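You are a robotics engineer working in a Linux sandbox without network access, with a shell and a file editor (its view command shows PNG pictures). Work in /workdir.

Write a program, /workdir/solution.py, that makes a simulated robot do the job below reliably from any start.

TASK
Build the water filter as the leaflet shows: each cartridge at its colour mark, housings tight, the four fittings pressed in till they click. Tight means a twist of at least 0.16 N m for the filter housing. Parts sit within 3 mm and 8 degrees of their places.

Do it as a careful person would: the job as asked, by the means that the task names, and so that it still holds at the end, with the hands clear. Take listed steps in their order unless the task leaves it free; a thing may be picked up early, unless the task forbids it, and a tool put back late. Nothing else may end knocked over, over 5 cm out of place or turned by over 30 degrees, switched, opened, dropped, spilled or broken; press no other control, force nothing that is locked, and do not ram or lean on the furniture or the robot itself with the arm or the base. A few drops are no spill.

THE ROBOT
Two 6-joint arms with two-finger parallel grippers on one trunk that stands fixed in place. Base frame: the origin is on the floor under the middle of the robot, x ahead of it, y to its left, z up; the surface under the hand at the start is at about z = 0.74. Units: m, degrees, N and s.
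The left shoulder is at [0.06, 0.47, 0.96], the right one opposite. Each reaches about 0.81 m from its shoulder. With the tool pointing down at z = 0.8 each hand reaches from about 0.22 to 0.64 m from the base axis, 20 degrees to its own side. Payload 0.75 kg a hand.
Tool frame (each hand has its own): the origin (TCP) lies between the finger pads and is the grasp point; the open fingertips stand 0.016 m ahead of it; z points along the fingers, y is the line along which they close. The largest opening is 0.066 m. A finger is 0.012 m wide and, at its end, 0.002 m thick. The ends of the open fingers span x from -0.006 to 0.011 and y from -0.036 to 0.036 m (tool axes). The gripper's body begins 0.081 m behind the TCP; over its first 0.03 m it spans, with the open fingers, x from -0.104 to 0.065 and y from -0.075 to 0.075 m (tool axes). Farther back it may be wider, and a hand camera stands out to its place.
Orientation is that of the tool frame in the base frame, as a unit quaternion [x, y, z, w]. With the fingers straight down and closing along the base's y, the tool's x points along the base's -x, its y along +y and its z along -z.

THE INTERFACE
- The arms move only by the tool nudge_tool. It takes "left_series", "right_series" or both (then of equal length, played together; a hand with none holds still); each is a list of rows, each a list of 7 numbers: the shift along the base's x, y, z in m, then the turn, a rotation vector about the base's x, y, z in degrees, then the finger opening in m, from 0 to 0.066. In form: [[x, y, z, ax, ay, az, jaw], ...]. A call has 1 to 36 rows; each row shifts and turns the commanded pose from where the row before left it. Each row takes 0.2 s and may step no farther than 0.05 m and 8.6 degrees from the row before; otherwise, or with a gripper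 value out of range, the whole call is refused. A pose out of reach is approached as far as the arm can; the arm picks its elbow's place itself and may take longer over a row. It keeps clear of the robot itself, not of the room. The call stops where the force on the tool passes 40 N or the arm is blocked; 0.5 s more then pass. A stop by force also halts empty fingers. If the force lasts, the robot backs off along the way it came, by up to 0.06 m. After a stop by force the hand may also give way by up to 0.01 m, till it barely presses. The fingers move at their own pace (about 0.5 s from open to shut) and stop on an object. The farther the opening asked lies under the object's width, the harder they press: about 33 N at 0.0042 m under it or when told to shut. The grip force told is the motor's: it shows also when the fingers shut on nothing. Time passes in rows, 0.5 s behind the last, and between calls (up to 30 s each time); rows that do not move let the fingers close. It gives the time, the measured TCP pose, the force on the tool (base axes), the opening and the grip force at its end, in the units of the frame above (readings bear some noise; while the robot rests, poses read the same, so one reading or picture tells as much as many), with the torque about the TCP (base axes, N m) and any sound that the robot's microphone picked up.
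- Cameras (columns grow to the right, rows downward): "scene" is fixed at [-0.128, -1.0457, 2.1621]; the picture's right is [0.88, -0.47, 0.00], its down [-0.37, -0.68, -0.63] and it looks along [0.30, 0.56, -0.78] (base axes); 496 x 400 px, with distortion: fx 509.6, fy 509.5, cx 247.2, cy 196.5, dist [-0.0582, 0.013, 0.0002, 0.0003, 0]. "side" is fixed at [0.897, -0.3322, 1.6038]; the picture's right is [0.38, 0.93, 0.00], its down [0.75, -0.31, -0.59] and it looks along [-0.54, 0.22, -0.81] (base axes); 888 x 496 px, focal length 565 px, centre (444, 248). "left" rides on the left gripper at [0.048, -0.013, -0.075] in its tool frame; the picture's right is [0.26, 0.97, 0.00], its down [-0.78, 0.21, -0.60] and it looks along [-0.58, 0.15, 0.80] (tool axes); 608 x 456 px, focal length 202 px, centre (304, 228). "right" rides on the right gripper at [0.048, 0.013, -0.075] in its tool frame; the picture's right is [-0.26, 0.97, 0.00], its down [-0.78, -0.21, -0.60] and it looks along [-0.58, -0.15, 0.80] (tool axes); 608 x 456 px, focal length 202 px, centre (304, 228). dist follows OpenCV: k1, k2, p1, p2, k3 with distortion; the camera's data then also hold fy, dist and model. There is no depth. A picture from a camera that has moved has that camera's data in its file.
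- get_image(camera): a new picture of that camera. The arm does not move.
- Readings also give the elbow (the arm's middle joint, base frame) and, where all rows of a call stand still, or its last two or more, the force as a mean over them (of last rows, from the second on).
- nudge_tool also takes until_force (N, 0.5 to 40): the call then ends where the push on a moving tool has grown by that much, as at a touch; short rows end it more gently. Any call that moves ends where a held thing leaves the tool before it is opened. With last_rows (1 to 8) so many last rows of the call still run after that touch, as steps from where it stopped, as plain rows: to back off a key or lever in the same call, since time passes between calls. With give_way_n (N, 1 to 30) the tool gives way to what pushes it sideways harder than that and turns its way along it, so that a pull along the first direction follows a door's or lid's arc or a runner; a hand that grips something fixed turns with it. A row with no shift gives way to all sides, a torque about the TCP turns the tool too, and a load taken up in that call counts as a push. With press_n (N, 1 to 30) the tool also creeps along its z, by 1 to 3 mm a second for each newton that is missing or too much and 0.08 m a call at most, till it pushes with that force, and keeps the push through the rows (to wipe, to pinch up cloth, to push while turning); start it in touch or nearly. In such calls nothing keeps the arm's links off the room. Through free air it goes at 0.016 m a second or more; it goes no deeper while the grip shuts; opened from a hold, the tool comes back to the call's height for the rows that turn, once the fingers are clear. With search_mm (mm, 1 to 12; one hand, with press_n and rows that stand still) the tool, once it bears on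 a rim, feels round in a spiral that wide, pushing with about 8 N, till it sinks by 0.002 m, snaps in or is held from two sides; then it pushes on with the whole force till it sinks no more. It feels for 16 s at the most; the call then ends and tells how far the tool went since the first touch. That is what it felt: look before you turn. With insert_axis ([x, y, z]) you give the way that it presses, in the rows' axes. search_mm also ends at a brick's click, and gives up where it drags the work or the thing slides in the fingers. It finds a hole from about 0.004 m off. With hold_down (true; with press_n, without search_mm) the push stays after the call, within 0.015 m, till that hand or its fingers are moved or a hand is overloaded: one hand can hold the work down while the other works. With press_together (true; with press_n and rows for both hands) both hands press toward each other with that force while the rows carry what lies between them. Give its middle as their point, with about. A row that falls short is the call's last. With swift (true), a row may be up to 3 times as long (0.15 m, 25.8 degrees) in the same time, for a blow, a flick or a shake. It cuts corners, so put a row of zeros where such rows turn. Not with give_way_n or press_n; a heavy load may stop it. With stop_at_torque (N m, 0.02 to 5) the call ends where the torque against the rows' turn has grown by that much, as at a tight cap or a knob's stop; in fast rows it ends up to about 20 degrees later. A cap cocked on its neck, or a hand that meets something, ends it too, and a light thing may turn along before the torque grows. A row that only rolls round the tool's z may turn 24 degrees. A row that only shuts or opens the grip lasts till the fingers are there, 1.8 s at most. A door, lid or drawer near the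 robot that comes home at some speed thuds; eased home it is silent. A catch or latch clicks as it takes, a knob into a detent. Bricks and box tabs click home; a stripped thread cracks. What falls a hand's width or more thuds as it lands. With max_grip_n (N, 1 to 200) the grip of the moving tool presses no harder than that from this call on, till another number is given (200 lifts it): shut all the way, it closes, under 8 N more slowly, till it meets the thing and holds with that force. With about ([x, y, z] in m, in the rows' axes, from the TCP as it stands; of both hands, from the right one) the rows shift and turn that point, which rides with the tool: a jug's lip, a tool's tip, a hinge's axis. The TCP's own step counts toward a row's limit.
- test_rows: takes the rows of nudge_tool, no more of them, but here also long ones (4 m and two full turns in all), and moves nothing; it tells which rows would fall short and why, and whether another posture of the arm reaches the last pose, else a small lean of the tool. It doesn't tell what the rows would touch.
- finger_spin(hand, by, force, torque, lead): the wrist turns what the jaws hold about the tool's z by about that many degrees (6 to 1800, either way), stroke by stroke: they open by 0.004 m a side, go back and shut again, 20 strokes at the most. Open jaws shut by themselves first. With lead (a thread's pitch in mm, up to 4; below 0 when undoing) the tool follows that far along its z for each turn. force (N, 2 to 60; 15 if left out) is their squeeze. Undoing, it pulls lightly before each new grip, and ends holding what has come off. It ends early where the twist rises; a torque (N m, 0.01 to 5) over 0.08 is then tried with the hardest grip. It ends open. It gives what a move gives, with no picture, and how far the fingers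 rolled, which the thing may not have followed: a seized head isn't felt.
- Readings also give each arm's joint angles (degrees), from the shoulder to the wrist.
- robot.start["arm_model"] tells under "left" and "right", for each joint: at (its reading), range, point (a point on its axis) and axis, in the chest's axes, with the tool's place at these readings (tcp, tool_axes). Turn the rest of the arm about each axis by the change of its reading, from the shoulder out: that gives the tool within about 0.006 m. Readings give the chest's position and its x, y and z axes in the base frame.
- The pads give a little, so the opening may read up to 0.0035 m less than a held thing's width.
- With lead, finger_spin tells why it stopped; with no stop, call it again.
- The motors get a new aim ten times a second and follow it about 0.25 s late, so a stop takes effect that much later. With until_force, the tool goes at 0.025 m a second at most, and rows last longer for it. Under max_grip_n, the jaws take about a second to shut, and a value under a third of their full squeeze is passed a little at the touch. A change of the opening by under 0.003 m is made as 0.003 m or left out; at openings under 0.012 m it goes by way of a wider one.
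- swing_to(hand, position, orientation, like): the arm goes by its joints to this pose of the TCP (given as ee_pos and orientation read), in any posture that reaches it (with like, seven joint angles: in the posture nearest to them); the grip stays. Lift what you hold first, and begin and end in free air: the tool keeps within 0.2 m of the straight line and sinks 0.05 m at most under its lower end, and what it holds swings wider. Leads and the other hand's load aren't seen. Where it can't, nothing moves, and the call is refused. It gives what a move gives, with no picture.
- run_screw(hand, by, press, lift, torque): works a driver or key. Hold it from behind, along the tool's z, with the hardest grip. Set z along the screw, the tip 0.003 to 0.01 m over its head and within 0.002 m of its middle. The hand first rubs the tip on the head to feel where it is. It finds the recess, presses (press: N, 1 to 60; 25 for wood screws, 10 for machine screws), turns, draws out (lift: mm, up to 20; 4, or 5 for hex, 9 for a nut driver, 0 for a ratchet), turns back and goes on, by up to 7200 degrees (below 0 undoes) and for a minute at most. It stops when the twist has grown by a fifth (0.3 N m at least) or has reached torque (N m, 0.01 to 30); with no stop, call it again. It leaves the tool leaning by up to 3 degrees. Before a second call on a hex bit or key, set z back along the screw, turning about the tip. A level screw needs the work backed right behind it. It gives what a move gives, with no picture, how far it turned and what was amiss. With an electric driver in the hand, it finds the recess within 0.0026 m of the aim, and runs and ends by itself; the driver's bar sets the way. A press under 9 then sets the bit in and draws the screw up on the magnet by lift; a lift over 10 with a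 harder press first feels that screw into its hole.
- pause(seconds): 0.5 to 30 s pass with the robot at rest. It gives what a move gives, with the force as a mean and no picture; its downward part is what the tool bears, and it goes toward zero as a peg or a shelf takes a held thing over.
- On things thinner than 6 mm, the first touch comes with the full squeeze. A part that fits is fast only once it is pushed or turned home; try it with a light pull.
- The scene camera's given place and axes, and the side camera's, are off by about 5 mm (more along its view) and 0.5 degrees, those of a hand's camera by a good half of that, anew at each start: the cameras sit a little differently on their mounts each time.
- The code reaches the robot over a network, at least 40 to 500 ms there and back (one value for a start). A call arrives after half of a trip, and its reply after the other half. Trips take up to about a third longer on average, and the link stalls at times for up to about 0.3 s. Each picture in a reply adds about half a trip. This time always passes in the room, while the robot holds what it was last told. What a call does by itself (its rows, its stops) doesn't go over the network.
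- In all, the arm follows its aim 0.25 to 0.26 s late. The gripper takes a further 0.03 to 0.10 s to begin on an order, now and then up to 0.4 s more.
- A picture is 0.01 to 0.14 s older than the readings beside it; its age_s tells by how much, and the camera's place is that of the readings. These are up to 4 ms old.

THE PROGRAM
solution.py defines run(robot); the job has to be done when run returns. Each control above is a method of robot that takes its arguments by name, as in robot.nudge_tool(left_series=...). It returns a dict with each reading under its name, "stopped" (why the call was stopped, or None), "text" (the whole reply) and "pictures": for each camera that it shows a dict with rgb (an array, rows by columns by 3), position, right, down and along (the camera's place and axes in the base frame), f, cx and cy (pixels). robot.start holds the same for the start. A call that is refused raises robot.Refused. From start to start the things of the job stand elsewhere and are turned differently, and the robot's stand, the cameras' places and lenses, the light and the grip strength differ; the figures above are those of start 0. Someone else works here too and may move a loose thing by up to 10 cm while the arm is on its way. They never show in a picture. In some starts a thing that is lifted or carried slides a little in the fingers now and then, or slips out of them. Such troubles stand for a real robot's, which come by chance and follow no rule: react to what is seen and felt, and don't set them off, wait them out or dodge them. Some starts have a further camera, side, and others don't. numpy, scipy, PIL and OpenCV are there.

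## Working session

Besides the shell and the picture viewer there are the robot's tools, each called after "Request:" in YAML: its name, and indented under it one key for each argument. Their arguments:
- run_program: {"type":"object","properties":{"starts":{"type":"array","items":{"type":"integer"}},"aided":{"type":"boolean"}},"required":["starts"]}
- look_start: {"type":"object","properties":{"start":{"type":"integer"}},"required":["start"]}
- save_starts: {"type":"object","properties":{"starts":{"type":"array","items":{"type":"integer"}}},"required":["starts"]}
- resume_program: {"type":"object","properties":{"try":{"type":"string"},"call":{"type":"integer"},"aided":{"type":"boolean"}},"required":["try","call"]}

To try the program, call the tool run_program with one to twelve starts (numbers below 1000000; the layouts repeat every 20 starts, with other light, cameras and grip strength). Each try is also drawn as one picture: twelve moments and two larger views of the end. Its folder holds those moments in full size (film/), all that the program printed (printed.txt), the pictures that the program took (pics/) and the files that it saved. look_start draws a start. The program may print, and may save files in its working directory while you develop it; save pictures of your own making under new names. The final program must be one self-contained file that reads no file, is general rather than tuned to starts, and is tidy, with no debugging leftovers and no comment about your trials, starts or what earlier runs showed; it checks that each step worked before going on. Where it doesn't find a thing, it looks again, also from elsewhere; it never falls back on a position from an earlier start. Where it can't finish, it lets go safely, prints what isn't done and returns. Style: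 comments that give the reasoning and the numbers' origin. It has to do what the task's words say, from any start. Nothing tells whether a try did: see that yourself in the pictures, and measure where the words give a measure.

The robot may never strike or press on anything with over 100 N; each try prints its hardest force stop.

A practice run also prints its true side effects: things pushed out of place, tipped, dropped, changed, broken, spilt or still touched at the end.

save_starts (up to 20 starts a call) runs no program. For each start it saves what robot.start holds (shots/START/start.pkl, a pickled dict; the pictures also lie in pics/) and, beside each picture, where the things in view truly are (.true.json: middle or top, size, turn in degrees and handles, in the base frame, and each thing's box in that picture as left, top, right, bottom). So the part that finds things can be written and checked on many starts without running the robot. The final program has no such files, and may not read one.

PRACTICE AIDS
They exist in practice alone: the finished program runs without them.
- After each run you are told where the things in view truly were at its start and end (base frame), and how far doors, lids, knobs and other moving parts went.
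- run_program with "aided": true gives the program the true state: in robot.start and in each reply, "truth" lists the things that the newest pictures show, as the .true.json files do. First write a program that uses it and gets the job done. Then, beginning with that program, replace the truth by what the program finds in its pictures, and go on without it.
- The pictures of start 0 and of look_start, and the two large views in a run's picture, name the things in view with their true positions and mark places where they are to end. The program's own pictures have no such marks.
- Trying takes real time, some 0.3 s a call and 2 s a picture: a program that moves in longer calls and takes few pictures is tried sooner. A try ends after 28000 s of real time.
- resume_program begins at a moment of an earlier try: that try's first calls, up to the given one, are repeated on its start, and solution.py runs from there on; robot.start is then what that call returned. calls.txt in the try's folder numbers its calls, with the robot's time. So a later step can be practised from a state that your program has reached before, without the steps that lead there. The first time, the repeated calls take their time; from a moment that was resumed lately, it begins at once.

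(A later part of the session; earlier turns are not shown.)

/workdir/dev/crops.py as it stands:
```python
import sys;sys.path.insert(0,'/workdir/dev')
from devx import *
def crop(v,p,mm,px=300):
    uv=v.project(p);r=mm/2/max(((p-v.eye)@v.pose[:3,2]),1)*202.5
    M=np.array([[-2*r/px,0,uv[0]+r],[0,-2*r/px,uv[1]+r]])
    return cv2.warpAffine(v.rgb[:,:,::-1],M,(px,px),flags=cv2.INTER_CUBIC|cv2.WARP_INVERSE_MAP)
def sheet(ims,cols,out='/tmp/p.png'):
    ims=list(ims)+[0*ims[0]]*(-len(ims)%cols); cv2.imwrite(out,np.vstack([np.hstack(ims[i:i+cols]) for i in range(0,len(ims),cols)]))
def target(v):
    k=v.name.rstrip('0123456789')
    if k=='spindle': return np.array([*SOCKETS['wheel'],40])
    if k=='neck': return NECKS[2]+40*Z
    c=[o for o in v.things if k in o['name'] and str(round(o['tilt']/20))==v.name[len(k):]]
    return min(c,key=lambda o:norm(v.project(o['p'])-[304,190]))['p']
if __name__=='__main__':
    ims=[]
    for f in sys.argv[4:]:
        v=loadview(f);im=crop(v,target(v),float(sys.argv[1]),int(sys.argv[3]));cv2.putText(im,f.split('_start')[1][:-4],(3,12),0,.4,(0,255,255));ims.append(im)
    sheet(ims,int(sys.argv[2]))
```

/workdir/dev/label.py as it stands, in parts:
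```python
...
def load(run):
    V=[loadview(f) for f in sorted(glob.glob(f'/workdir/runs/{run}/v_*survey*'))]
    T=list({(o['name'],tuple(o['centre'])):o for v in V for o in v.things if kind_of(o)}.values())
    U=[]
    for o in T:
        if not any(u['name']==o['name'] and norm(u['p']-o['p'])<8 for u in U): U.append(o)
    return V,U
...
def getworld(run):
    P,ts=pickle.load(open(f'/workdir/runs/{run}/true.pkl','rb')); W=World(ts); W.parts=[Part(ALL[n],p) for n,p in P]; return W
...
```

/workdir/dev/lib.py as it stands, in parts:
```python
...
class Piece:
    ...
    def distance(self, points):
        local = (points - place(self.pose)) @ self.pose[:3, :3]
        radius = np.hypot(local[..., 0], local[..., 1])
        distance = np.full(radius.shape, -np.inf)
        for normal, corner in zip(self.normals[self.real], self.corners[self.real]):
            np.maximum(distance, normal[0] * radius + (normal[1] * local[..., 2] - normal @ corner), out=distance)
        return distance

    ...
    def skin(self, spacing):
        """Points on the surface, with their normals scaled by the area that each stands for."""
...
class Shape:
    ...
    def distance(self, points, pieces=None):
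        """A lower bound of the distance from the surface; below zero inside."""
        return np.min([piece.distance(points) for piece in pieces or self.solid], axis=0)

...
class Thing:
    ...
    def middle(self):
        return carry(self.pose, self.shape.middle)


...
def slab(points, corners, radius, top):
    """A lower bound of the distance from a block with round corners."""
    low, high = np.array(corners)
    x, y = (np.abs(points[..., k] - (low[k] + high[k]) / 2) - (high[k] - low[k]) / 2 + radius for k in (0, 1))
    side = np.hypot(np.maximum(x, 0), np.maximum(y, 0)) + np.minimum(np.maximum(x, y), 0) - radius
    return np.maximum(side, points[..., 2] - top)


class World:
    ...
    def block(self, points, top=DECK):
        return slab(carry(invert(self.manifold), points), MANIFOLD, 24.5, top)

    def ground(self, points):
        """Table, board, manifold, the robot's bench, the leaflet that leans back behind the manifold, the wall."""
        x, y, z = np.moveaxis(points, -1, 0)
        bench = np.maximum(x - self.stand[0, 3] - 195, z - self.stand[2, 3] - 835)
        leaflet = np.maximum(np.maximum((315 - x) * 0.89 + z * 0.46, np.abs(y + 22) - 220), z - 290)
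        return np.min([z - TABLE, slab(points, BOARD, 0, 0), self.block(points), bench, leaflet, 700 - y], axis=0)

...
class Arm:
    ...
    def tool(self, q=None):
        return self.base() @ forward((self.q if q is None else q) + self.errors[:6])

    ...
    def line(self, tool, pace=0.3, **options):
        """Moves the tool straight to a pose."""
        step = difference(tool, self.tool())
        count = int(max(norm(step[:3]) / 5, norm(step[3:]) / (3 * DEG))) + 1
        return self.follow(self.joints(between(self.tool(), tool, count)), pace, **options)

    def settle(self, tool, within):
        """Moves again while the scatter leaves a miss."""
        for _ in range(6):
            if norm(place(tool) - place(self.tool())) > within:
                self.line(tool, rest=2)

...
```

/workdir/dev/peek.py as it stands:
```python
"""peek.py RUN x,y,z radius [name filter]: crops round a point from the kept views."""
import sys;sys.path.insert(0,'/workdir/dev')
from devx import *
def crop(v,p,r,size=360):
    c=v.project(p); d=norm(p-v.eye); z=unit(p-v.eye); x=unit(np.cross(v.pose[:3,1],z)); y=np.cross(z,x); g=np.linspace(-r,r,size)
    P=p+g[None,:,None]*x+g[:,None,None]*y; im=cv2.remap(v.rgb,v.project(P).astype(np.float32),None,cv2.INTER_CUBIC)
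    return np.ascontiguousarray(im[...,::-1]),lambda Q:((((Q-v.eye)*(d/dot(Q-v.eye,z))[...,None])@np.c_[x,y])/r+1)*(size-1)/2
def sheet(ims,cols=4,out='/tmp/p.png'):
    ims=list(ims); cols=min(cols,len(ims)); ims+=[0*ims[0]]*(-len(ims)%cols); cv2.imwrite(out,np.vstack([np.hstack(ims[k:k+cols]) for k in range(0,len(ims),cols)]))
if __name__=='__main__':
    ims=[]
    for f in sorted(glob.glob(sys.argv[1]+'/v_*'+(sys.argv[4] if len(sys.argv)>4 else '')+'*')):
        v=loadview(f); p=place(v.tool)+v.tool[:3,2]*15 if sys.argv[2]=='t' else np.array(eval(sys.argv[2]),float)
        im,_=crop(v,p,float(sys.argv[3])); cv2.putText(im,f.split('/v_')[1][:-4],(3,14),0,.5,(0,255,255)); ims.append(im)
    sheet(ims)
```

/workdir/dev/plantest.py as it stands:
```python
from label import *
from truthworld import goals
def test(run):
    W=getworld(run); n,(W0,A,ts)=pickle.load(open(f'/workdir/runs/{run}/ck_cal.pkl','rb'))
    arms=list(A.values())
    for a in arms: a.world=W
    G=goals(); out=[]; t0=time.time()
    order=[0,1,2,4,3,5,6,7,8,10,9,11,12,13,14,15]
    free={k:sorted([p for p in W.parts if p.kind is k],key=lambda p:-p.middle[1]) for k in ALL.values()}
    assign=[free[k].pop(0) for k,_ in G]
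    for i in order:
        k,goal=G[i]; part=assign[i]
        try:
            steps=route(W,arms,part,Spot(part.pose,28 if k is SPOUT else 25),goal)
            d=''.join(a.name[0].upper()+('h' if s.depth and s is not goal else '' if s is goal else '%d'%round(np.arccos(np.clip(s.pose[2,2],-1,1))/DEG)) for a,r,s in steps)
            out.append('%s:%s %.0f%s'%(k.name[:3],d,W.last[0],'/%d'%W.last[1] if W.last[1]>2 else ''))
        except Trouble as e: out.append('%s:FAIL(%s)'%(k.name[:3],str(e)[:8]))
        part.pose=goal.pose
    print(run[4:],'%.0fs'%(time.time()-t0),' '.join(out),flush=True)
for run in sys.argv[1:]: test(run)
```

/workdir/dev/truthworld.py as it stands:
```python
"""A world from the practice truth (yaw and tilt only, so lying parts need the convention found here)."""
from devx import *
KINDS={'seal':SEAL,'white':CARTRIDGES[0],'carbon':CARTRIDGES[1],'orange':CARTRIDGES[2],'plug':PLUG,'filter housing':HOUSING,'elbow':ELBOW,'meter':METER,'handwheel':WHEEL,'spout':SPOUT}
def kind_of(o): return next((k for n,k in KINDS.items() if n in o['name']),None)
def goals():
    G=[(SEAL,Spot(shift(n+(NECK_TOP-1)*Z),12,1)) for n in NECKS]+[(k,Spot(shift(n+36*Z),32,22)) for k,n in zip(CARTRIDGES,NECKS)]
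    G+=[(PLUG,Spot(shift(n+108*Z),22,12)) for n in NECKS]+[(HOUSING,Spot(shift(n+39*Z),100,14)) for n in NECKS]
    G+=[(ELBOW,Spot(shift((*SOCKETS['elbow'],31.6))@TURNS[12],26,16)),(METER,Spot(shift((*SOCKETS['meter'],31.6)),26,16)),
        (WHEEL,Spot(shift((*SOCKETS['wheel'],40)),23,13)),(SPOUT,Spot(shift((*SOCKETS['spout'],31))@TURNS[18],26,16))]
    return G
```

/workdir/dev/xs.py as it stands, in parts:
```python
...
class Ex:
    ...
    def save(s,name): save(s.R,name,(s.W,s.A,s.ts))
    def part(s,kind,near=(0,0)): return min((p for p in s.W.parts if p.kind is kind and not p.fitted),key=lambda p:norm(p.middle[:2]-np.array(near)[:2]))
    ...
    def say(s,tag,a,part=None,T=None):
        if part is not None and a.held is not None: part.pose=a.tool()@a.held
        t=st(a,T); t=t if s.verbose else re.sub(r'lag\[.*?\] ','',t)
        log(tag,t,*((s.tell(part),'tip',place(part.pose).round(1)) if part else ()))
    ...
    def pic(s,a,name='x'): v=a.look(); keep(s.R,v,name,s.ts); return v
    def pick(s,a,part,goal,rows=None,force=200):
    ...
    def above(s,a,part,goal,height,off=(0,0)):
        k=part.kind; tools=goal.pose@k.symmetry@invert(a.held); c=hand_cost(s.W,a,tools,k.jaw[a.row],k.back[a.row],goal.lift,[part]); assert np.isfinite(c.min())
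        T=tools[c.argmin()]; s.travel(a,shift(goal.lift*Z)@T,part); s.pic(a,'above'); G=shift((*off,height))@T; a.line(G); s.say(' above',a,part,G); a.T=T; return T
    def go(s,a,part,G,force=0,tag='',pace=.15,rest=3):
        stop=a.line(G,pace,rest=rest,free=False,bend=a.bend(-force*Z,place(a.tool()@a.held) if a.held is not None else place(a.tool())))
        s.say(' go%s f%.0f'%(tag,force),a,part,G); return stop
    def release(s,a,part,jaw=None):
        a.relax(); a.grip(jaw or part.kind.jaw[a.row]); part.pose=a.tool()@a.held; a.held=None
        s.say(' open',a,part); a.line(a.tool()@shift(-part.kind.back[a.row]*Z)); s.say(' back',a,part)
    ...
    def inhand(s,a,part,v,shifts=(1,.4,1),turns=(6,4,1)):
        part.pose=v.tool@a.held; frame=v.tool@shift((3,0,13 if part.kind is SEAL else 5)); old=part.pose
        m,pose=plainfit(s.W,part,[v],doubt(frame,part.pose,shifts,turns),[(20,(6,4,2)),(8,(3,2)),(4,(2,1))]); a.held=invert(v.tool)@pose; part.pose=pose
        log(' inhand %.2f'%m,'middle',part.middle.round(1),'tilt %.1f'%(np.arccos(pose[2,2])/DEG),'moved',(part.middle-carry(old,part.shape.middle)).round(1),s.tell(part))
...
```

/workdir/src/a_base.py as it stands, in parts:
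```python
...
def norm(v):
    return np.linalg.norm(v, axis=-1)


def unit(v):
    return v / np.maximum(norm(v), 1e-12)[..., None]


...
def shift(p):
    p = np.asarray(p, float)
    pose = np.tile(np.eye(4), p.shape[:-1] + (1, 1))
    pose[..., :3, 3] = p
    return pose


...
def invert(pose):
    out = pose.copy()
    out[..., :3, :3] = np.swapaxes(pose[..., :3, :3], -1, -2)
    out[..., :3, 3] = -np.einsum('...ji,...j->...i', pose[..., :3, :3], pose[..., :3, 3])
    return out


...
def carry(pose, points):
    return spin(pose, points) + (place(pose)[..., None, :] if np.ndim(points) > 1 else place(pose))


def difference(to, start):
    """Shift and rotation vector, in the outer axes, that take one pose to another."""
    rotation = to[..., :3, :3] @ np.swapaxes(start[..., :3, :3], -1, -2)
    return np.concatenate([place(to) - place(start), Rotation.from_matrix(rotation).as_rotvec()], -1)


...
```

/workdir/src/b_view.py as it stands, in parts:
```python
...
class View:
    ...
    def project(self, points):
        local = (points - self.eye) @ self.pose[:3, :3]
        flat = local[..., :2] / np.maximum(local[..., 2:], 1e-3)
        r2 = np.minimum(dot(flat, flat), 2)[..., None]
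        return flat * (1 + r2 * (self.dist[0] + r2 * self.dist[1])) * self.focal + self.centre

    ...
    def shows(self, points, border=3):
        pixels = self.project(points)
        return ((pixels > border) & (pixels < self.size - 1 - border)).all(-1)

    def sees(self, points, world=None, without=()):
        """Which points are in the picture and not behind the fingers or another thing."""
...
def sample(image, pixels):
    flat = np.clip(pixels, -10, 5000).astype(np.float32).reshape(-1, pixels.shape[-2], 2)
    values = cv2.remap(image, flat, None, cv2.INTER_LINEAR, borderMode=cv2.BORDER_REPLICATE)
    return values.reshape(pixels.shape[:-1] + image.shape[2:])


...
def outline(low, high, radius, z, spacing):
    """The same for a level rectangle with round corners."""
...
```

```bash
cd /workdir && for k in 10 11 12 13 14 15 16 17 18 19; do grep -h slip runs/026_start$k/log.txt; grep -o 'share [0-9.]*' runs/026_start$k/log.txt | awk '{printf "%s ",$2}'; echo; done; cd dev; (python3 label.py 026_start1{0,1,2,3,4} > /tmp/l1 2>&1 &) ; python3 label.py 026_start1{5,6,7,8,9} 2>&1 | cut -c1-260; sleep 5; cut -c1-260 /tmp/l1
```

```text
slip [0.14 0.   0.  ] [0.08 0.09 0.03]
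0.86 0.85 0.84 0.80 0.91 0.88 0.73 0.71 0.79 0.71 0.77 0.70 0.85 0.75 0.89 0.68 0.96 0.74 
slip [-0.02 -0.02 -0.  ] [0.08 0.09 0.03]
0.85 0.86 0.87 0.87 0.90 0.88 0.77 0.72 0.55 0.82 0.90 0.84 0.89 0.85 0.80 0.69 0.89 0.85 
slip [-0.    0.05  0.01] [0.08 0.09 0.03]
0.90 0.83 0.90 0.90 0.92 0.91 0.86 0.72 0.84 0.85 0.86 0.85 0.90 0.85 0.82 0.67 0.86 0.82 
slip [ 0.05 -0.01  0.01] [0.08 0.09 0.03]
0.86 0.93 0.91 0.87 0.92 0.89 0.93 0.80 0.87 0.89 0.90 0.89 0.92 0.86 0.85 0.79 0.84 0.84 
slip [-0.05 -0.01 -0.  ] [0.08 0.09 0.03]
0.94 0.92 0.92 0.90 0.92 0.90 0.90 0.79 0.93 0.84 0.88 0.87 0.92 0.89 0.83 0.71 0.85 0.84 
slip [ 0.04 -0.02  0.03] [0.08 0.09 0.03]
0.88 0.84 0.83 0.80 0.91 0.89 0.59 0.66 0.60 0.64 0.86 0.87 0.88 0.84 0.81 0.75 0.87 0.81 
slip [ 0.06 -0.06 -0.01] [0.08 0.09 0.03]
0.90 0.90 0.90 0.87 0.95 0.92 0.93 0.80 0.82 0.87 0.92 0.93 0.93 0.86 0.87 0.79 0.94 0.91 
slip [-0.04 -0.07 -0.01] [0.08 0.09 0.03]
0.87 0.90 0.90 0.83 0.92 0.88 0.96 0.75 0.93 0.87 0.90 0.89 0.92 0.87 0.82 0.75 0.91 0.89 
slip [-0.05  0.   -0.01] [0.08 0.09 0.03]
0.82 0.91 0.85 0.80 0.89 0.88 0.89 0.74 0.75 0.70 0.89 0.83 0.91 0.82 0.86 0.72 0.91 0.89 
slip [-0.04 -0.01  0.02] [0.08 0.09 0.03]
0.83 0.91 0.91 0.84 0.94 0.92 0.78 0.81 0.71 0.83 0.92 0.85 0.90 0.82 0.92 0.71 0.97 0.93 
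026_start15 plug 90 0.80; 026_start15 housing 102 0.49; 026_start15 housing 91 0.46; 026_start15 housing 91 0.40; 026_start15 elbow 90 0.72; 16
026_start16 plug 56 0.82; 026_start16 housing 91 0.59; 026_start16 housing 91 0.51; 026_start16 elbow 90 0.79; 16
026_start17 plug 90 0.85; 026_start17 black cartridge 90 0.89; 026_start17 housing 91 0.52; 026_start17 housing 91 0.42; 026_start17 elbow 99 0.44; 16
026_start18 housing 92 0.53; 026_start18 housing 91 0.53; 026_start18 housing 91 0.49; 026_start18 elbow 90 0.75; 16
026_start19 housing 90 0.63; 026_start19 elbow 90 0.78; 16
026_start10 housing 92 0.43; 026_start10 housing 92 0.47; 026_start10 housing 91 0.52; 026_start10 elbow 90 0.70; 16
026_start11 housing 91 0.55; 026_start11 housing 90 0.48; 026_start11 elbow 90 0.76; 16
026_start12 plug 90 0.84; 026_start12 housing 92 0.47; 026_start12 elbow 90 0.74; 16
026_start13 housing 91 0.55; 026_start13 elbow 90 0.80; 16
026_start14 black cartridge 90 0.79; 026_start14 housing 91 0.55; 026_start14 housing 82 0.57; 026_start14 housing 91 0.45; 026_start14 elbow 90 0.72; 16
```

```bash
cd /workdir/dev && (python3 plantest.py 026_start1{0,1,2,3,4} > /tmp/l1 2>&1 &) ; python3 plantest.py 026_start1{5,6,7,8,9} 2>&1 | cut -c1-330; sleep 8; cut -c1-330 /tmp/l1
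```

```text
start15 4s sea:L 6 sea:L 6 sea:L 6 bla:L 4 whi:L 4 ora:L 5 plu:L 8 plu:L 12/3 plu:L 11 hou:L91L 18/19 hou:L 5 hou:R 6 elb:R90R90RhL 29/177 met:FAIL(no room ) han:R 5 spo:R 5
start16 2s sea:L 6 sea:L 6 sea:R 7 bla:L 5 whi:L 4 ora:L 5 plu:L 9 plu:FAIL(no room ) plu:L 11 hou:L 4 hou:L 5 hou:R 6 elb:RhL 15/13 met:R180R86R 29/65 han:R 6 spo:R 5
start17 2s sea:L 6 sea:L 6 sea:L 7 bla:L 5 whi:L 4 ora:L 5 plu:L 9 plu:L 11 plu:L 11 hou:L 4 hou:L 5 hou:R91R 22/31 elb:FAIL(no room ) met:FAIL(no room ) han:R 5 spo:R 6
start18 6s sea:L 7 sea:R 7 sea:R 7 bla:L 6 whi:L 5 ora:L0R 11/6 plu:L 16/13 plu:L 12 plu:LhR 20/25 hou:L91L 19/24 hou:L 6 hou:R91R 19/22 elb:FAIL(no way t) met:FAIL(no room ) han:R 5 spo:R 5
start19 5s sea:L 7 sea:R 7 sea:R 7 bla:L 6 whi:L 5 ora:L0R 9/7 plu:L 11 plu:L 12 plu:R 14/8 hou:FAIL(no room ) hou:L 4 hou:R 4 elb:FAIL(no way t) met:RhR 11/3 han:R 5 spo:R 5
start10 3s sea:L 6 sea:R 7 sea:R 6 bla:L 5 whi:L 4 ora:R 4 plu:L 10 plu:L 11 plu:R 11 hou:L0L 13/16 hou:L 6 hou:R 5 elb:R90RhR 20/57 met:R 5 han:R 5 spo:R 5
start11 5s sea:L 7 sea:R 7 sea:R 7 bla:L 6 whi:L 5 ora:R 5 plu:L 10 plu:L 12/3 plu:R 12/3 hou:L0L 16/13 hou:L 5 hou:R 7 elb:FAIL(no way t) met:R 5 han:R 5 spo:R 5
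start12 2s sea:L 6 sea:L 6 sea:R 6 bla:L 5 whi:L 4 ora:L 6 plu:L 9 plu:L 13/7 plu:R 12 hou:L 4 hou:L 4 hou:R 7 elb:R90RhR 21/36 met:RhR 11/6 han:R 5 spo:R 5
start13 3s sea:L 6 sea:L 6 sea:L 6 bla:L 4 whi:L 4 ora:L 5 plu:L 8 plu:L180L90L 29/51 plu:L 10 hou:L 8 hou:L 4 hou:R 5 elb:R90RhL 21/35 met:RhR 12/3 han:R 5 spo:R 5
start14 1s sea:L 6 sea:L 6 sea:R 7 bla:L 6 whi:L 4 ora:L 6 plu:L 9 plu:L 10 plu:L 11 hou:L 5 hou:L 5 hou:R 9 elb:R90RhL 23/43 met:R 5 han:R 5 spo:R 5
```

```bash
cd /workdir && cat > solution.py <<'E'
import sys,os; sys.path.insert(0,'/workdir/dev')
from xs import *
def run(robot):
    x=Ex(robot,'026_start14'); a=x.A['right']; G=goals()
    for i,top in ((13,47.6),(14,53),(15,47)):
        k,goal=G[i]; part=x.part(k); x.pick(a,part,goal); T=x.above(a,part,goal,top+5-goal.pose[2,3])
        v=x.pic(a,'hover'); x.inhand(a,part,v,(1,.4,1),(2,4,2)); a.held=invert(a.tool())@part.pose; x.save(k.name)
        tools=goal.pose@k.symmetry@invert(a.held); T=tools[np.argmin(norm(difference(tools,a.tool())[:,3:]))]
        H=shift((top+3-goal.pose[2,3])*Z)@T; a.line(H); a.settle(H,.5); x.say(' hover',a,part,H)
        x.go(a,part,shift((top-5-goal.pose[2,3])*Z)@T,0,'in')
        for f in (0,4,8,12,16,20,25):
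            x.go(a,part,T,f)
        x.release(a,part); x.pic(a,'after'); part.fitted=True; log('slip',x.W.slip)
E
```

```text
(no output)
```

Request:
resume_program:
  try: "026_start14"
  call: 40
  aided: true

```text
start 14: the program ran to its end; ended at 228 s after 83 calls; force stops 0; side effects: none; picture: runs/027_start14/film.png
truly, at the start (base frame, m): housing seal middle [0.371, 0.098, 0.765], turned -90.0 degrees; white sediment cartridge middle [0.442, 0.298, 0.793], turned 163.0 degrees; blue end plug middle [0.411, 0.208, 0.763], turned -81.0 degrees; housing seal middle [0.371, 0.01, 0.765], turned -90.0 degrees; black carbon cartridge middle [0.493, 0.489, 0.758], turned 1.0 degrees; blue end plug middle [0.455, 0.353, 0.763], turned -175.0 degrees; housing seal middle [0.371, -0.078, 0.765], turned -90.0 degrees; orange scale cartridge middle [0.458, 0.225, 0.793], turned -90.0 degrees; blue end plug middle [0.542, 0.324, 0.763], turned -116.0 degrees; filter housing middle [0.523, 0.228, 0.779], turned 177.0 degrees; filter housing middle [0.644, 0.287, 0.774], turned 51.0 degrees; filter housing middle [0.574, -0.237, 0.779], turned -77.0 degrees; chrome spout middle [0.561, -0.33, 0.822], turned -90.0 degrees; black handwheel middle [0.432, -0.006, 0.761], turned -103.0 degrees; inlet elbow middle [0.495, -0.298, 0.759], turned 179.0 degrees; flow meter middle [0.346, -0.264, 0.769], turned 12.0 degrees
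truly, at the end (base frame, m): housing seal middle [0.371, 0.098, 0.765], turned -90.0 degrees; white sediment cartridge middle [0.442, 0.298, 0.793], turned 163.0 degrees; blue end plug middle [0.411, 0.208, 0.763], turned -81.0 degrees; housing seal middle [0.371, 0.01, 0.765], turned -90.0 degrees; black carbon cartridge middle [0.493, 0.489, 0.758], turned 1.0 degrees; blue end plug middle [0.455, 0.353, 0.763], turned -175.0 degrees; housing seal middle [0.371, -0.078, 0.765], turned -90.0 degrees; orange scale cartridge middle [0.458, 0.225, 0.793], turned -90.0 degrees; blue end plug middle [0.542, 0.324, 0.763], turned -116.0 degrees; filter housing middle [0.523, 0.228, 0.779], turned 177.0 degrees; filter housing middle [0.644, 0.287, 0.774], turned 51.0 degrees; filter housing middle [0.574, -0.238, 0.779], turned -77.0 degrees; chrome spout middle [0.574, -0.153, 0.856], turned -90.0 degrees; black handwheel middle [0.511, -0.122, 0.801], turned -106.0 degrees; inlet elbow middle [0.494, -0.298, 0.759], turned 179.0 degrees; flow meter middle [0.5, -0.006, 0.801], turned 3.0 degrees
```

```bash
cd /workdir && cat runs/027_start14/log.txt | cut -c1-230; python3 dev/peek.py runs/027_start14 t 50
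```

```text
pick meter cost 1.9 grasp at [ 0.28  1.06 32.6 ] lean 30 cam below
 refit 0.56 [0.03 1.56 0.03]
 shut #45 t94 r err [-0.4 -0 0.3] [0.2 0.1 0] F[2 1 -1] Tz0.05 w30.0 g31 T[ -25 -274  18] t0 y12 tip [ -24.6 -272.9   -0. ]
 up #46 t97 r at [-26.2 -272.2 61.4] F[-1 -0 -3] Tz0.05 w30.0 g31 T[ -27 -275  47] t0 y12 tip [ -26.4 -273.3   28.5]
 above #49 t103 r err [-1.3 -0.8 -0.3] [0.1 -0 0.3] F[1 1 1] Tz0.02 w30.0 g31 T[127 -19 72] t0 y0 tip [127.9 -17.   52.3]
 inhand 0.52 middle [127.8 -19.8  71.7] tilt 1.4 moved [-0.1 -2.2  1.4] T[127 -19 72] t0 y0
CHECKPOINT meter 50
 hover #57 t113 r err [-0 -0.1 -0.8] [-0.2 0 -0.1] F[5 3 -1] Tz0.01 w30.0 g31 T[129 -15 68] t1 y-1 tip [129.2 -16.5  49.8]
 goin f0 #58 t115 r err [0.8 -0.4 3.2] [0.4 0.1 0] F[-4 -3 6] Tz-0.04 w30.0 g31 T[129 -16 64] t1 y-1 tip [129.9 -16.5  45.8]
 go f0 #59 t118 r err [0.8 1.6 8.6] [0.7 -0.4 0.2] F[-6 -6 9] Tz-0.09 w30.0 g31 T[129 -14 59] t8 y-1 tip [130.3 -14.3  40.2]
 go f4 #60 t120 r err [0.7 1.8 8.5] [0.2 -0.7 0.2] F[-5 -5 13] Tz-0.01 w30.0 g31 T[129 -14 59] t8 y-1 tip [130.3 -14.4  40.1]
 go f8 #61 t122 r err [0.2 1.7 8.4] [-0.2 -1.5 0.7] F[-3 -1 16] Tz-0.07 w30.0 g31 T[129 -14 59] t8 y0 tip [130.3 -14.8  40. ]
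 go f12 #62 t124 r err [0.8 -0 -0.7] [-1.2 -1.5 1.1] F[-3 -0 14] Tz-0.08 w28.9 g31 {'heard': 'snap'} T[129 -16 50] t0 y3 tip [130.9 -17.   31. ]
 go f16 #63 t126 r err [0.4 -0.2 -1] [-2.1 -2.6 1.8] F[11 13 9] Tz0.07 w28.9 g31 T[129 -16 50] t0 y3 tip [131.2 -17.7  30.8]
 go f20 #64 t128 r err [0 -0.4 -1.9] [-2.1 -2.5 1.7] F[3 6 18] Tz0.04 w28.1 g31 T[129 -16 50] t0 y3 tip [130.7 -17.9  29.9]
 go f25 #65 t130 r err [0 -1 -3.3] [-2.8 -3.2 2.3] F[9 11 18] Tz0.02 w28.1 g31 T[129 -16 50] t0 y3 tip [131.1 -18.8  28.6]
 open #67 t133 r at [129.4 -13.7 59.6] F[0 1 -0] Tz-0.03 w46.0 g0 T[129 -16 50] t0 y3 tip [131.1 -18.5  28.2]
 back #68 t135 r at [122.7 -31 85.4] F[6 6 -2] Tz0.01 w46.0 g0 T[129 -16 50] t0 y3 tip [131.1 -18.5  28.2]
slip [ 0.1   0.07 -0.  ]
pick handwheel cost 2.3 grasp at [-0.77  0.77 19.04] lean 15 cam below
 refit 0.62 [ 0.47 -0.05  0.01]
 shut #74 t145 r err [3 0.3 0.8] [0.4 -0.2 -0.1] F[-2 -2 2] Tz0.01 w28.9 g30 T[ 64 -16 11] t1 y-103 tip [ 61.9 -16.5  -0. ]
 up #75 t147 r at [65.3 -16.1 47.5] F[1 1 -3] Tz-0.01 w28.9 g31 T[ 63 -16 39] t1 y-103 tip [ 62.1 -18.1  27.7]
 above #78 t152 r err [-0.2 0.3 0.5] [0.1 -0.1 0] F[1 0 2] Tz0.07 w28.9 g31 T[ 142 -130  69] t1 y-105 tip [ 141.  -132.1   58.5]
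 inhand 0.72 middle [ 142.5 -130.6   69.6] tilt 0.4 moved [1.3 0.7 1.4] T[ 142 -130  69] t1 y-105
CHECKPOINT handwheel 79
 hover #86 t163 r err [-0.7 0.4 -0.7] [-0.1 0.3 0.2] F[-4 -3 1] Tz-0.04 w28.9 g31 T[ 140 -132  65] t0 y-105 tip [ 140.3 -132.1   55.3]
 goin f0 #87 t165 r err [-0 0.4 2.5] [0.1 -0.1 0.3] F[-0 -1 6] Tz-0.01 w28.9 g31 T[ 141 -132  60] t0 y-105 tip [ 141.1 -132.    50.5]
 go f0 #88 t167 r err [0.3 0.3 1.5] [0.1 -0.1 0.2] F[1 0 3] Tz0.07 w28.9 g30 T[ 141 -132  51] t0 y-105 tip [ 141.4 -132.1   41.5]
 go f4 #89 t168 r err [0.4 0.2 1.5] [0.1 -0.1 -0.1] F[-3 -2 7] Tz0.03 w28.9 g30 T[ 141 -132  51] t0 y-105 tip [ 141.5 -132.2   41.4]
 go f8 #90 t170 r err [0.3 0.2 1.4] [0.3 0.1 -0.2] F[-0 -1 10] Tz-0.03 w28.9 g31 T[ 141 -132  51] t0 y-106 tip [ 141.4 -132.1   41.4]
 go f12 #91 t171 r err [0.4 0.1 1.2] [0.4 0.2 -0.4] F[-1 -2 15] Tz0.03 w28.9 g31 T[ 141 -132  51] t1 y-106 tip [ 141.5 -132.2   41.2]
 go f16 #92 t173 r err [0.4 -0.3 0.3] [0.5 0.3 -0.3] F[-0 -1 18] Tz-0.11 w28.9 g31 {'heard': 'snap'} T[ 141 -132  50] t0 y-106 tip [ 141.4 -132.6   40.3]
 go f20 #93 t175 r err [0.4 -0.5 0.1] [0.6 0.4 -0.4] F[1 -0 22] Tz-0.01 w28.9 g32 T[ 141 -132  50] t0 y-106 tip [ 141.4 -132.6   40.2]
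 go f25 #94 t177 r err [0.4 -0.5 0.2] [0.7 0.5 -0.6] F[1 -1 24] Tz0.04 w28.9 g31 T[ 141 -132  50] t0 y-106 tip [ 141.3 -132.7   40.2]
 open #96 t179 r at [142.7 -131.5 58.5] F[2 2 -0] Tz0.01 w44.1 g0 T[ 141 -132  50] t0 y-106 tip [ 140.7 -131.6   39.8]
 back #97 t181 r at [134.4 -136.7 91.4] F[6 4 -2] Tz0.04 w44.1 g0 T[ 141 -132  50] t0 y-106 tip [ 140.7 -131.6   39.8]
slip [ 0.04 -0.05 -0.  ]
pick spout cost 1.9 grasp at [ 0.28  1.06 66.1 ] lean 30 cam below
 refit 0.39 [ 0.17 -0.27 -0.  ]
 shut #104 t192 r err [0.5 0.1 0.4] [0.2 -0 -0.2] F[-2 -0 0] Tz-0.05 w8.7 g31 T[ 190 -340  71] t4 y-90 tip [ 190.6 -305.2    0.3]
 up #105 t194 r at [191.6 -310.4 95] F[-0 -0 -4] Tz-0.01 w8.7 g31 T[ 190 -340 100] t4 y-90 tip [ 189.9 -305.5   28.7]
 above #108 t200 r err [-0.1 0.7 -2.4] [0.1 0.2 -0.2] F[1 1 1] Tz-0.06 w8.7 g31 T[ 202 -162 123] t1 y-90 tip [ 203.1 -131.8   49.6]
 inhand 0.59 middle [ 206.  -163.9  119.2] tilt 3.4 moved [ 2.9 -1.5 -3.2] T[ 202 -162 123] t1 y-90
CHECKPOINT spout 109
 hover #111 t204 r err [0.1 -0.5 -0.1] [0 0.1 -0.1] F[1 -0 -3] Tz0.05 w8.7 g31 T[ 200 -161 126] t4 y-89 tip [ 203.3 -132.9   49.9]
 goin f0 #112 t206 r err [-0.6 0.6 -0.9] [0.1 -0.1 0] F[1 1 1] Tz0.02 w8.7 g30 T[ 199 -160 118] t4 y-89 tip [ 202.8 -131.8   41.1]
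 go f0 #113 t208 r err [0.2 -0.1 3] [0.3 -0.3 0.1] F[-0 1 4] Tz0.01 w8.7 g31 T[ 200 -161 111] t3 y-89 tip [ 204.  -132.3   34. ]
 go f4 #114 t210 r err [2 -1.6 0.3] [1.4 0.8 -0.7] F[-2 -4 5] Tz0.00 w8.7 g32 T[ 202 -162 107] t1 y-89 tip [ 204.4 -132.5   31.3]
 go f8 #115 t212 r err [2.3 -2.4 -0.4] [2.7 1.4 -1.6] F[4 -1 11] Tz0.06 w8.7 g31 T[ 203 -163 106] t0 y-90 tip [ 204.1 -131.6   30.7]
 go f12 #116 t214 r err [1.7 -2.9 -1] [3.7 2.2 -2.1] F[7 2 15] Tz0.08 w8.7 g31 T[ 202 -163 106] t1 y-89 tip [ 202.5 -131.    30.1]
 go f16 #117 t217 r err [0 -3.6 -4.3] [4.4 3.1 -3] F[6 0 18] Tz-0.05 w8.7 g31 {'heard': 'snap'} T[ 201 -164 105] t2 y-90 tip [ 199.8 -130.7   26.8]
 go f20 #118 t219 r err [-0.8 -3.4 -4.4] [5.1 3.7 -3] F[5 -3 21] Tz0.01 w8.7 g31 T[ 201 -164 105] t2 y-90 tip [ 198.3 -129.7   26.9]
 go f25 #119 t222 r err [-1.5 -3.3 -4.5] [6.2 4.4 -3.9] F[8 0 27] Tz-0.07 w8.7 g31 T[ 201 -164 105] t2 y-90 tip [ 196.8 -128.3   26.9]
 open #121 t225 r at [198.8 -135 95.2] F[4 4 -1] Tz0.04 w23.9 g0 T[ 203 -163 105] t0 y-90 tip [ 194.9 -128.5   26.7]
 back #122 t228 r at [165.1 -128.9 162.8] F[6 6 -1] Tz0.06 w23.9 g0 T[ 203 -163 105] t0 y-90 tip [ 194.9 -128.5   26.7]
slip [-0.   -0.05 -0.  ]
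```

View /tmp/p.png

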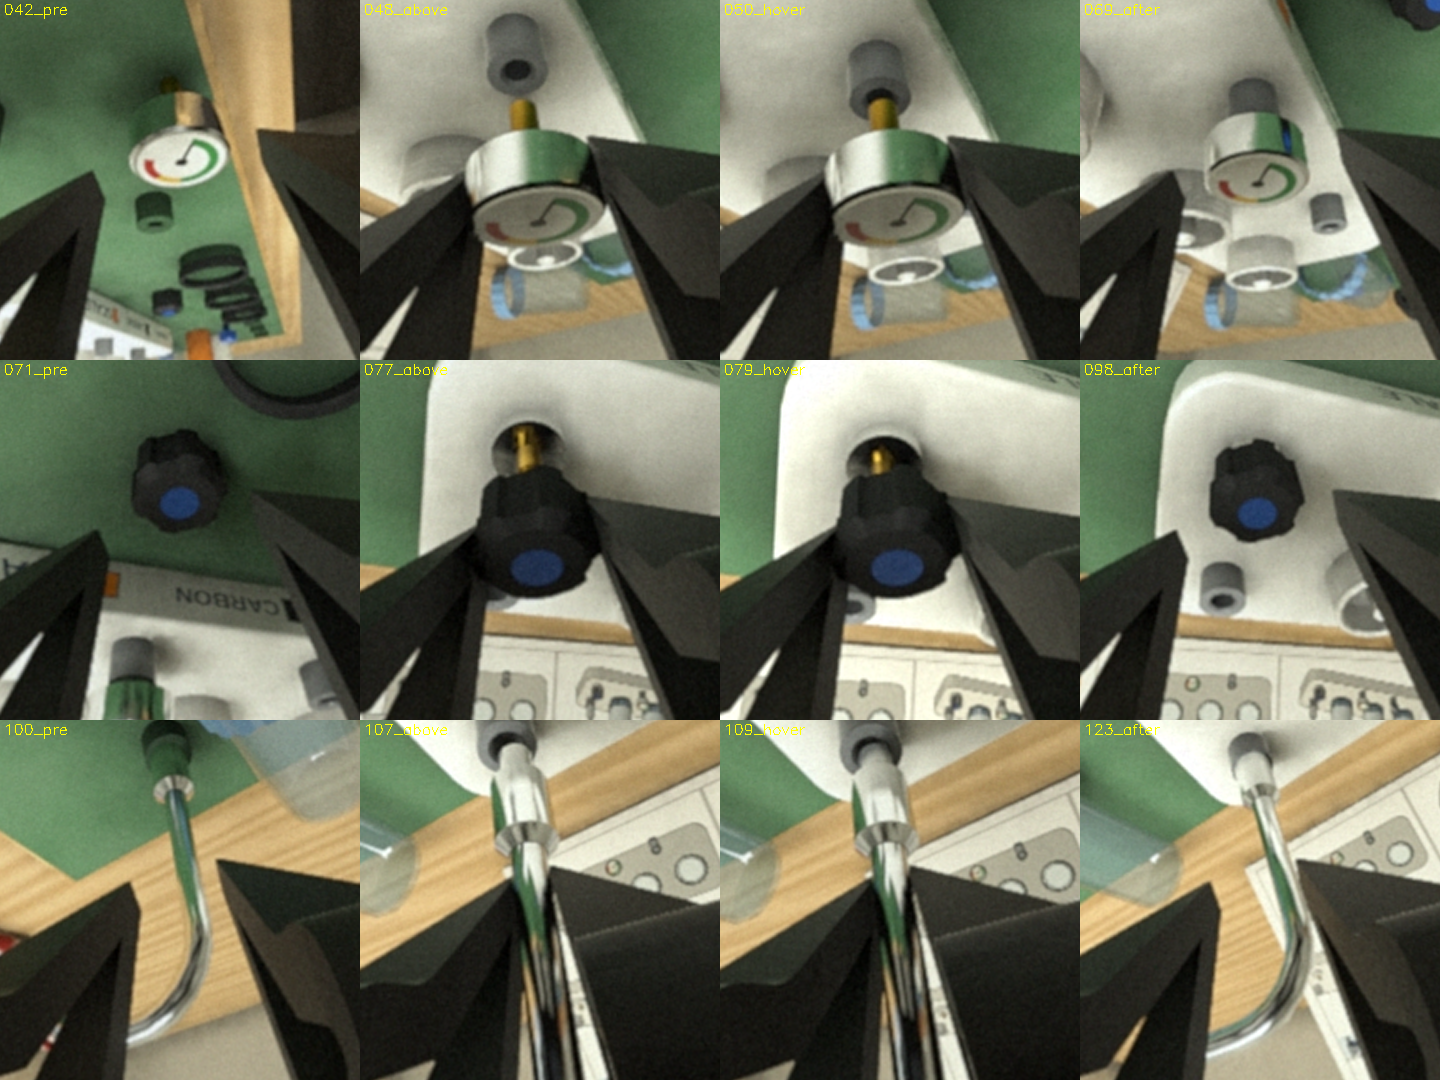

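```bash
cd /workdir
cat > dev/colstat.py <<'E'
from label import *
RUNS=['013_start%d'%k for k in range(10)]+['026_start%d'%k for k in range(10,20)]
def grid(x,y,z,d): return np.array([(a,b,z) for a in np.arange(*x,d) for b in np.arange(*y,d)],float)
def feats(rgb):
    l=np.log(rgb+.03); return np.stack([l[...,0]-l[...,1],l[...,2]-l[...,1],l.mean(-1)],-1)
if __name__=='__main__':
    D={}; rng=np.random.default_rng(0)
    for ri,run in enumerate(RUNS):
        W=getworld(run); V,_=load(run)
        B=grid((-34,245),(-410,410),0,9.); B=B[W.block(B,99)>3]
        T=grid((-80,340),(-520,520),TABLE,12.); T=T[(slab(T,BOARD,0,1)>12)&(W.ground(T+Z*3)>2)]
        M=grid((114,232),(-158,158),DECK,8.); M=M[W.block(M,99)<-4]
        ref=[]
        for v in V:
            im=cv2.GaussianBlur(v.image,(0,0),.7)
            def get(P,wo=()):
                ok=v.sees(P,W,wo)&(norm(P-v.eye)<480); return sample(im,v.project(P[ok])[None])[0] if ok.any() else np.zeros((0,3))
            b=get(B[W.distance(B+Z,ground=50)>2]); 
            if len(b)<30: continue
            g=np.median(b,0); ref.append(g); gain=np.array([.27,.42,.27])/g
            def add(n,c,m=60):
                if len(c): D.setdefault(n,[]).append(np.c_[(c*gain)[rng.permutation(len(c))[:m]],np.full(min(m,len(c)),ri)])
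            add('board',b); add('wood',get(T)); add('deck',get(M[W.distance(M+Z,ground=50)>2]))
            for p in W.parts+W.fixtures:
                s=p.shape; e=carry(invert(p.pose),v.eye); d=unit(e-s.middle); sh=s.shown[np.argmax(DIRECTIONS@d)]
                ok=sh>.3*s.shown.max(0)+1e-6; P=s.skin[ok]; C=s.colours[ok]
                if not ok.any() or not v.shows(p.middle[None])[0]: continue
                o=s.outline(e)[0]
                far=norm(v.project(carry(p.pose,P))[:,None]-v.project(carry(p.pose,o))[None]).min(1)>1.8
                for c in set(C):
                    Q=carry(p.pose,P[far&(C==c)]); Q=Q[Q[:,2]>0.5]
                    if len(Q): add((p.kind.name if hasattr(p,'kind') else 'fix')+':'+COLOURS[c],get(Q,[p]),30)
        ref=np.array(ref); print(run,np.median(ref,0),ref.min(0),ref.max(0),flush=True)
    pickle.dump({k:np.vstack(v) for k,v in D.items()},open('/tmp/col.pkl','wb'))
E
cd dev && time python3 colstat.py
```

```text
013_start0 [0.38 0.5  0.34] [0.29 0.39 0.26] [0.45 0.57 0.39]
013_start1 [0.39 0.47 0.33] [0.29 0.35 0.24] [0.53 0.65 0.47]
013_start2 [0.39 0.52 0.38] [0.31 0.42 0.3 ] [0.46 0.6  0.45]
013_start3 [0.37 0.48 0.35] [0.27 0.36 0.27] [0.48 0.61 0.44]
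013_start4 [0.49 0.6  0.41] [0.41 0.51 0.34] [0.66 0.81 0.57]
013_start5 [0.4  0.52 0.39] [0.32 0.41 0.31] [0.48 0.63 0.48]
013_start6 [0.37 0.49 0.37] [0.33 0.44 0.33] [0.47 0.62 0.46]
013_start7 [0.37 0.48 0.33] [0.3  0.39 0.27] [0.47 0.55 0.38]
013_start8 [0.37 0.45 0.3 ] [0.27 0.32 0.2 ] [0.55 0.68 0.48]
013_start9 [0.45 0.55 0.4 ] [0.36 0.45 0.32] [0.51 0.62 0.45]
026_start10 [0.45 0.58 0.41] [0.35 0.44 0.31] [0.56 0.72 0.53]
026_start11 [0.39 0.51 0.39] [0.3  0.39 0.31] [0.49 0.58 0.43]
026_start12 [0.35 0.5  0.37] [0.3  0.41 0.3 ] [0.39 0.57 0.43]
026_start13 [0.4  0.49 0.35] [0.34 0.43 0.28] [0.56 0.66 0.46]
026_start14 [0.39 0.52 0.37] [0.34 0.46 0.33] [0.5  0.64 0.47]
026_start15 [0.36 0.47 0.35] [0.29 0.38 0.28] [0.47 0.6  0.44]
026_start16 [0.36 0.47 0.36] [0.29 0.38 0.29] [0.47 0.6  0.46]
026_start17 [0.41 0.51 0.35] [0.32 0.39 0.27] [0.51 0.63 0.44]
026_start18 [0.41 0.54 0.41] [0.3  0.39 0.3 ] [0.57 0.72 0.53]
026_start19 [0.38 0.48 0.33] [0.31 0.4  0.27] [0.44 0.56 0.38]
real	0m17.852s
user	0m16.772s
sys	0m0.321s
```

```bash
cd /workdir/dev && sed -i 's/np.array(\[.27,.42,.27\])/np.array([.39,.5,.36])/' colstat.py && python3 colstat.py >/dev/null && cat > colplot.py <<'E'
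from colstat import *
D=pickle.load(open('/tmp/col.pkl','rb')); ims=[]
for k in sorted(D):
    c=D[k][:,:3]; f=feats(c); print('%-24s %5d'%(k,len(c)),'med',np.median(f,0),'p5',np.percentile(f,7,0),'p95',np.percentile(f,93,0))
    im=np.full((180,360,3),128,np.uint8)
    for o,(u,w) in ((0,(f[:,0]*.9,f[:,1]*.9)),(180,((f[:,1]-f[:,0])*.5,(f[:,2]+1.2)*.6))):
        px=np.clip((90+o+u*90).astype(int),o,o+179); py=np.clip((90-w*90).astype(int),0,179); im[90,o:o+180]=100; im[:,o+90]=100; im[py,px]=np.clip(c[:,::-1]*255,0,255)
    im[:,0]=0; im[0]=0; cv2.putText(im,k,(3,12),0,.45,(0,255,255)); ims.append(im)
from peek import sheet
sheet(ims,4)
E
python3 colplot.py
```

```text
black cartridge:black     1547 med [ 0.02 -0.06 -1.45] p5 [-0.01 -0.15 -1.9 ] p95 [ 0.06 -0.02 -1.13]
board                    19200 med [-0.23 -0.31 -0.82] p5 [-0.26 -0.34 -1.12] p95 [-0.17 -0.24 -0.64]
deck                     15172 med [ 0.02 -0.05 -0.07] p5 [-0.04 -0.1  -0.46] p95 [0.05 0.02 0.1 ]
elbow:blue                 352 med [-0.34  0.37 -1.19] p5 [-0.53 -0.33 -2.1 ] p95 [ 0.18  0.47 -0.55]
elbow:grey                2774 med [ 0.01 -0.04 -0.32] p5 [-0.04 -0.1  -0.89] p95 [ 0.03 -0.   -0.12]
fix:board                 6747 med [-0.21 -0.27 -1.1 ] p5 [-0.29 -0.39 -1.98] p95 [-0.09 -0.16 -0.73]
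fix:brass                  271 med [ 0.23 -0.71 -0.83] p5 [ 0.13 -1.08 -1.15] p95 [ 0.3  -0.23 -0.45]
fix:grey                  9774 med [ 0.03 -0.08 -0.51] p5 [-0.01 -0.14 -0.96] p95 [ 0.06 -0.02 -0.03]
handwheel:black           3059 med [ 0.   -0.09 -1.58] p5 [-0.11 -0.28 -2.45] p95 [ 0.04 -0.01 -1.1 ]
handwheel:blue             582 med [-0.47  0.49 -0.69] p5 [-0.57  0.2  -0.95] p95 [-0.13  0.57 -0.31]
housing:clear            12631 med [-0.08 -0.12 -0.61] p5 [-0.18 -0.22 -0.96] p95 [ 0.07  0.01 -0.34]
housing:collar            9692 med [-0.17  0.07 -0.55] p5 [-0.25 -0.05 -1.12] p95 [-0.04  0.14 -0.19]
meter:brass                180 med [-0.07 -0.83 -1.26] p5 [-0.3  -1.37 -2.43] p95 [ 0.34 -0.35 -0.83]
meter:chrome              1381 med [-0.24 -0.35 -0.98] p5 [-0.33 -0.41 -1.25] p95 [ 0.11 -0.11 -0.46]
meter:white               2805 med [-0.   -0.05 -0.15] p5 [-0.17 -0.27 -0.52] p95 [0.09 0.02 0.06]
orange cartridge:orange   3326 med [ 0.54 -0.88 -0.92] p5 [ 0.38 -0.99 -1.49] p95 [ 0.58 -0.64 -0.49]
plug:blue                 7092 med [-0.45  0.49 -0.76] p5 [-0.55  0.3  -1.29] p95 [-0.2   0.55 -0.47]
seal:black                7711 med [-0.03 -0.13 -1.73] p5 [-0.12 -0.24 -2.23] p95 [ 0.02 -0.07 -0.91]
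spout:chrome              2951 med [-0.02 -0.22 -0.83] p5 [-0.34 -0.4  -1.22] p95 [ 0.13 -0.07 -0.33]
white cartridge:white     2879 med [ 0.02 -0.13 -0.25] p5 [-0.02 -0.23 -0.82] p95 [ 0.06 -0.01  0.03]
wood                     19200 med [ 0.19 -0.33 -0.39] p5 [ 0.02 -0.41 -0.87] p95 [ 0.23 -0.1  -0.16]
```

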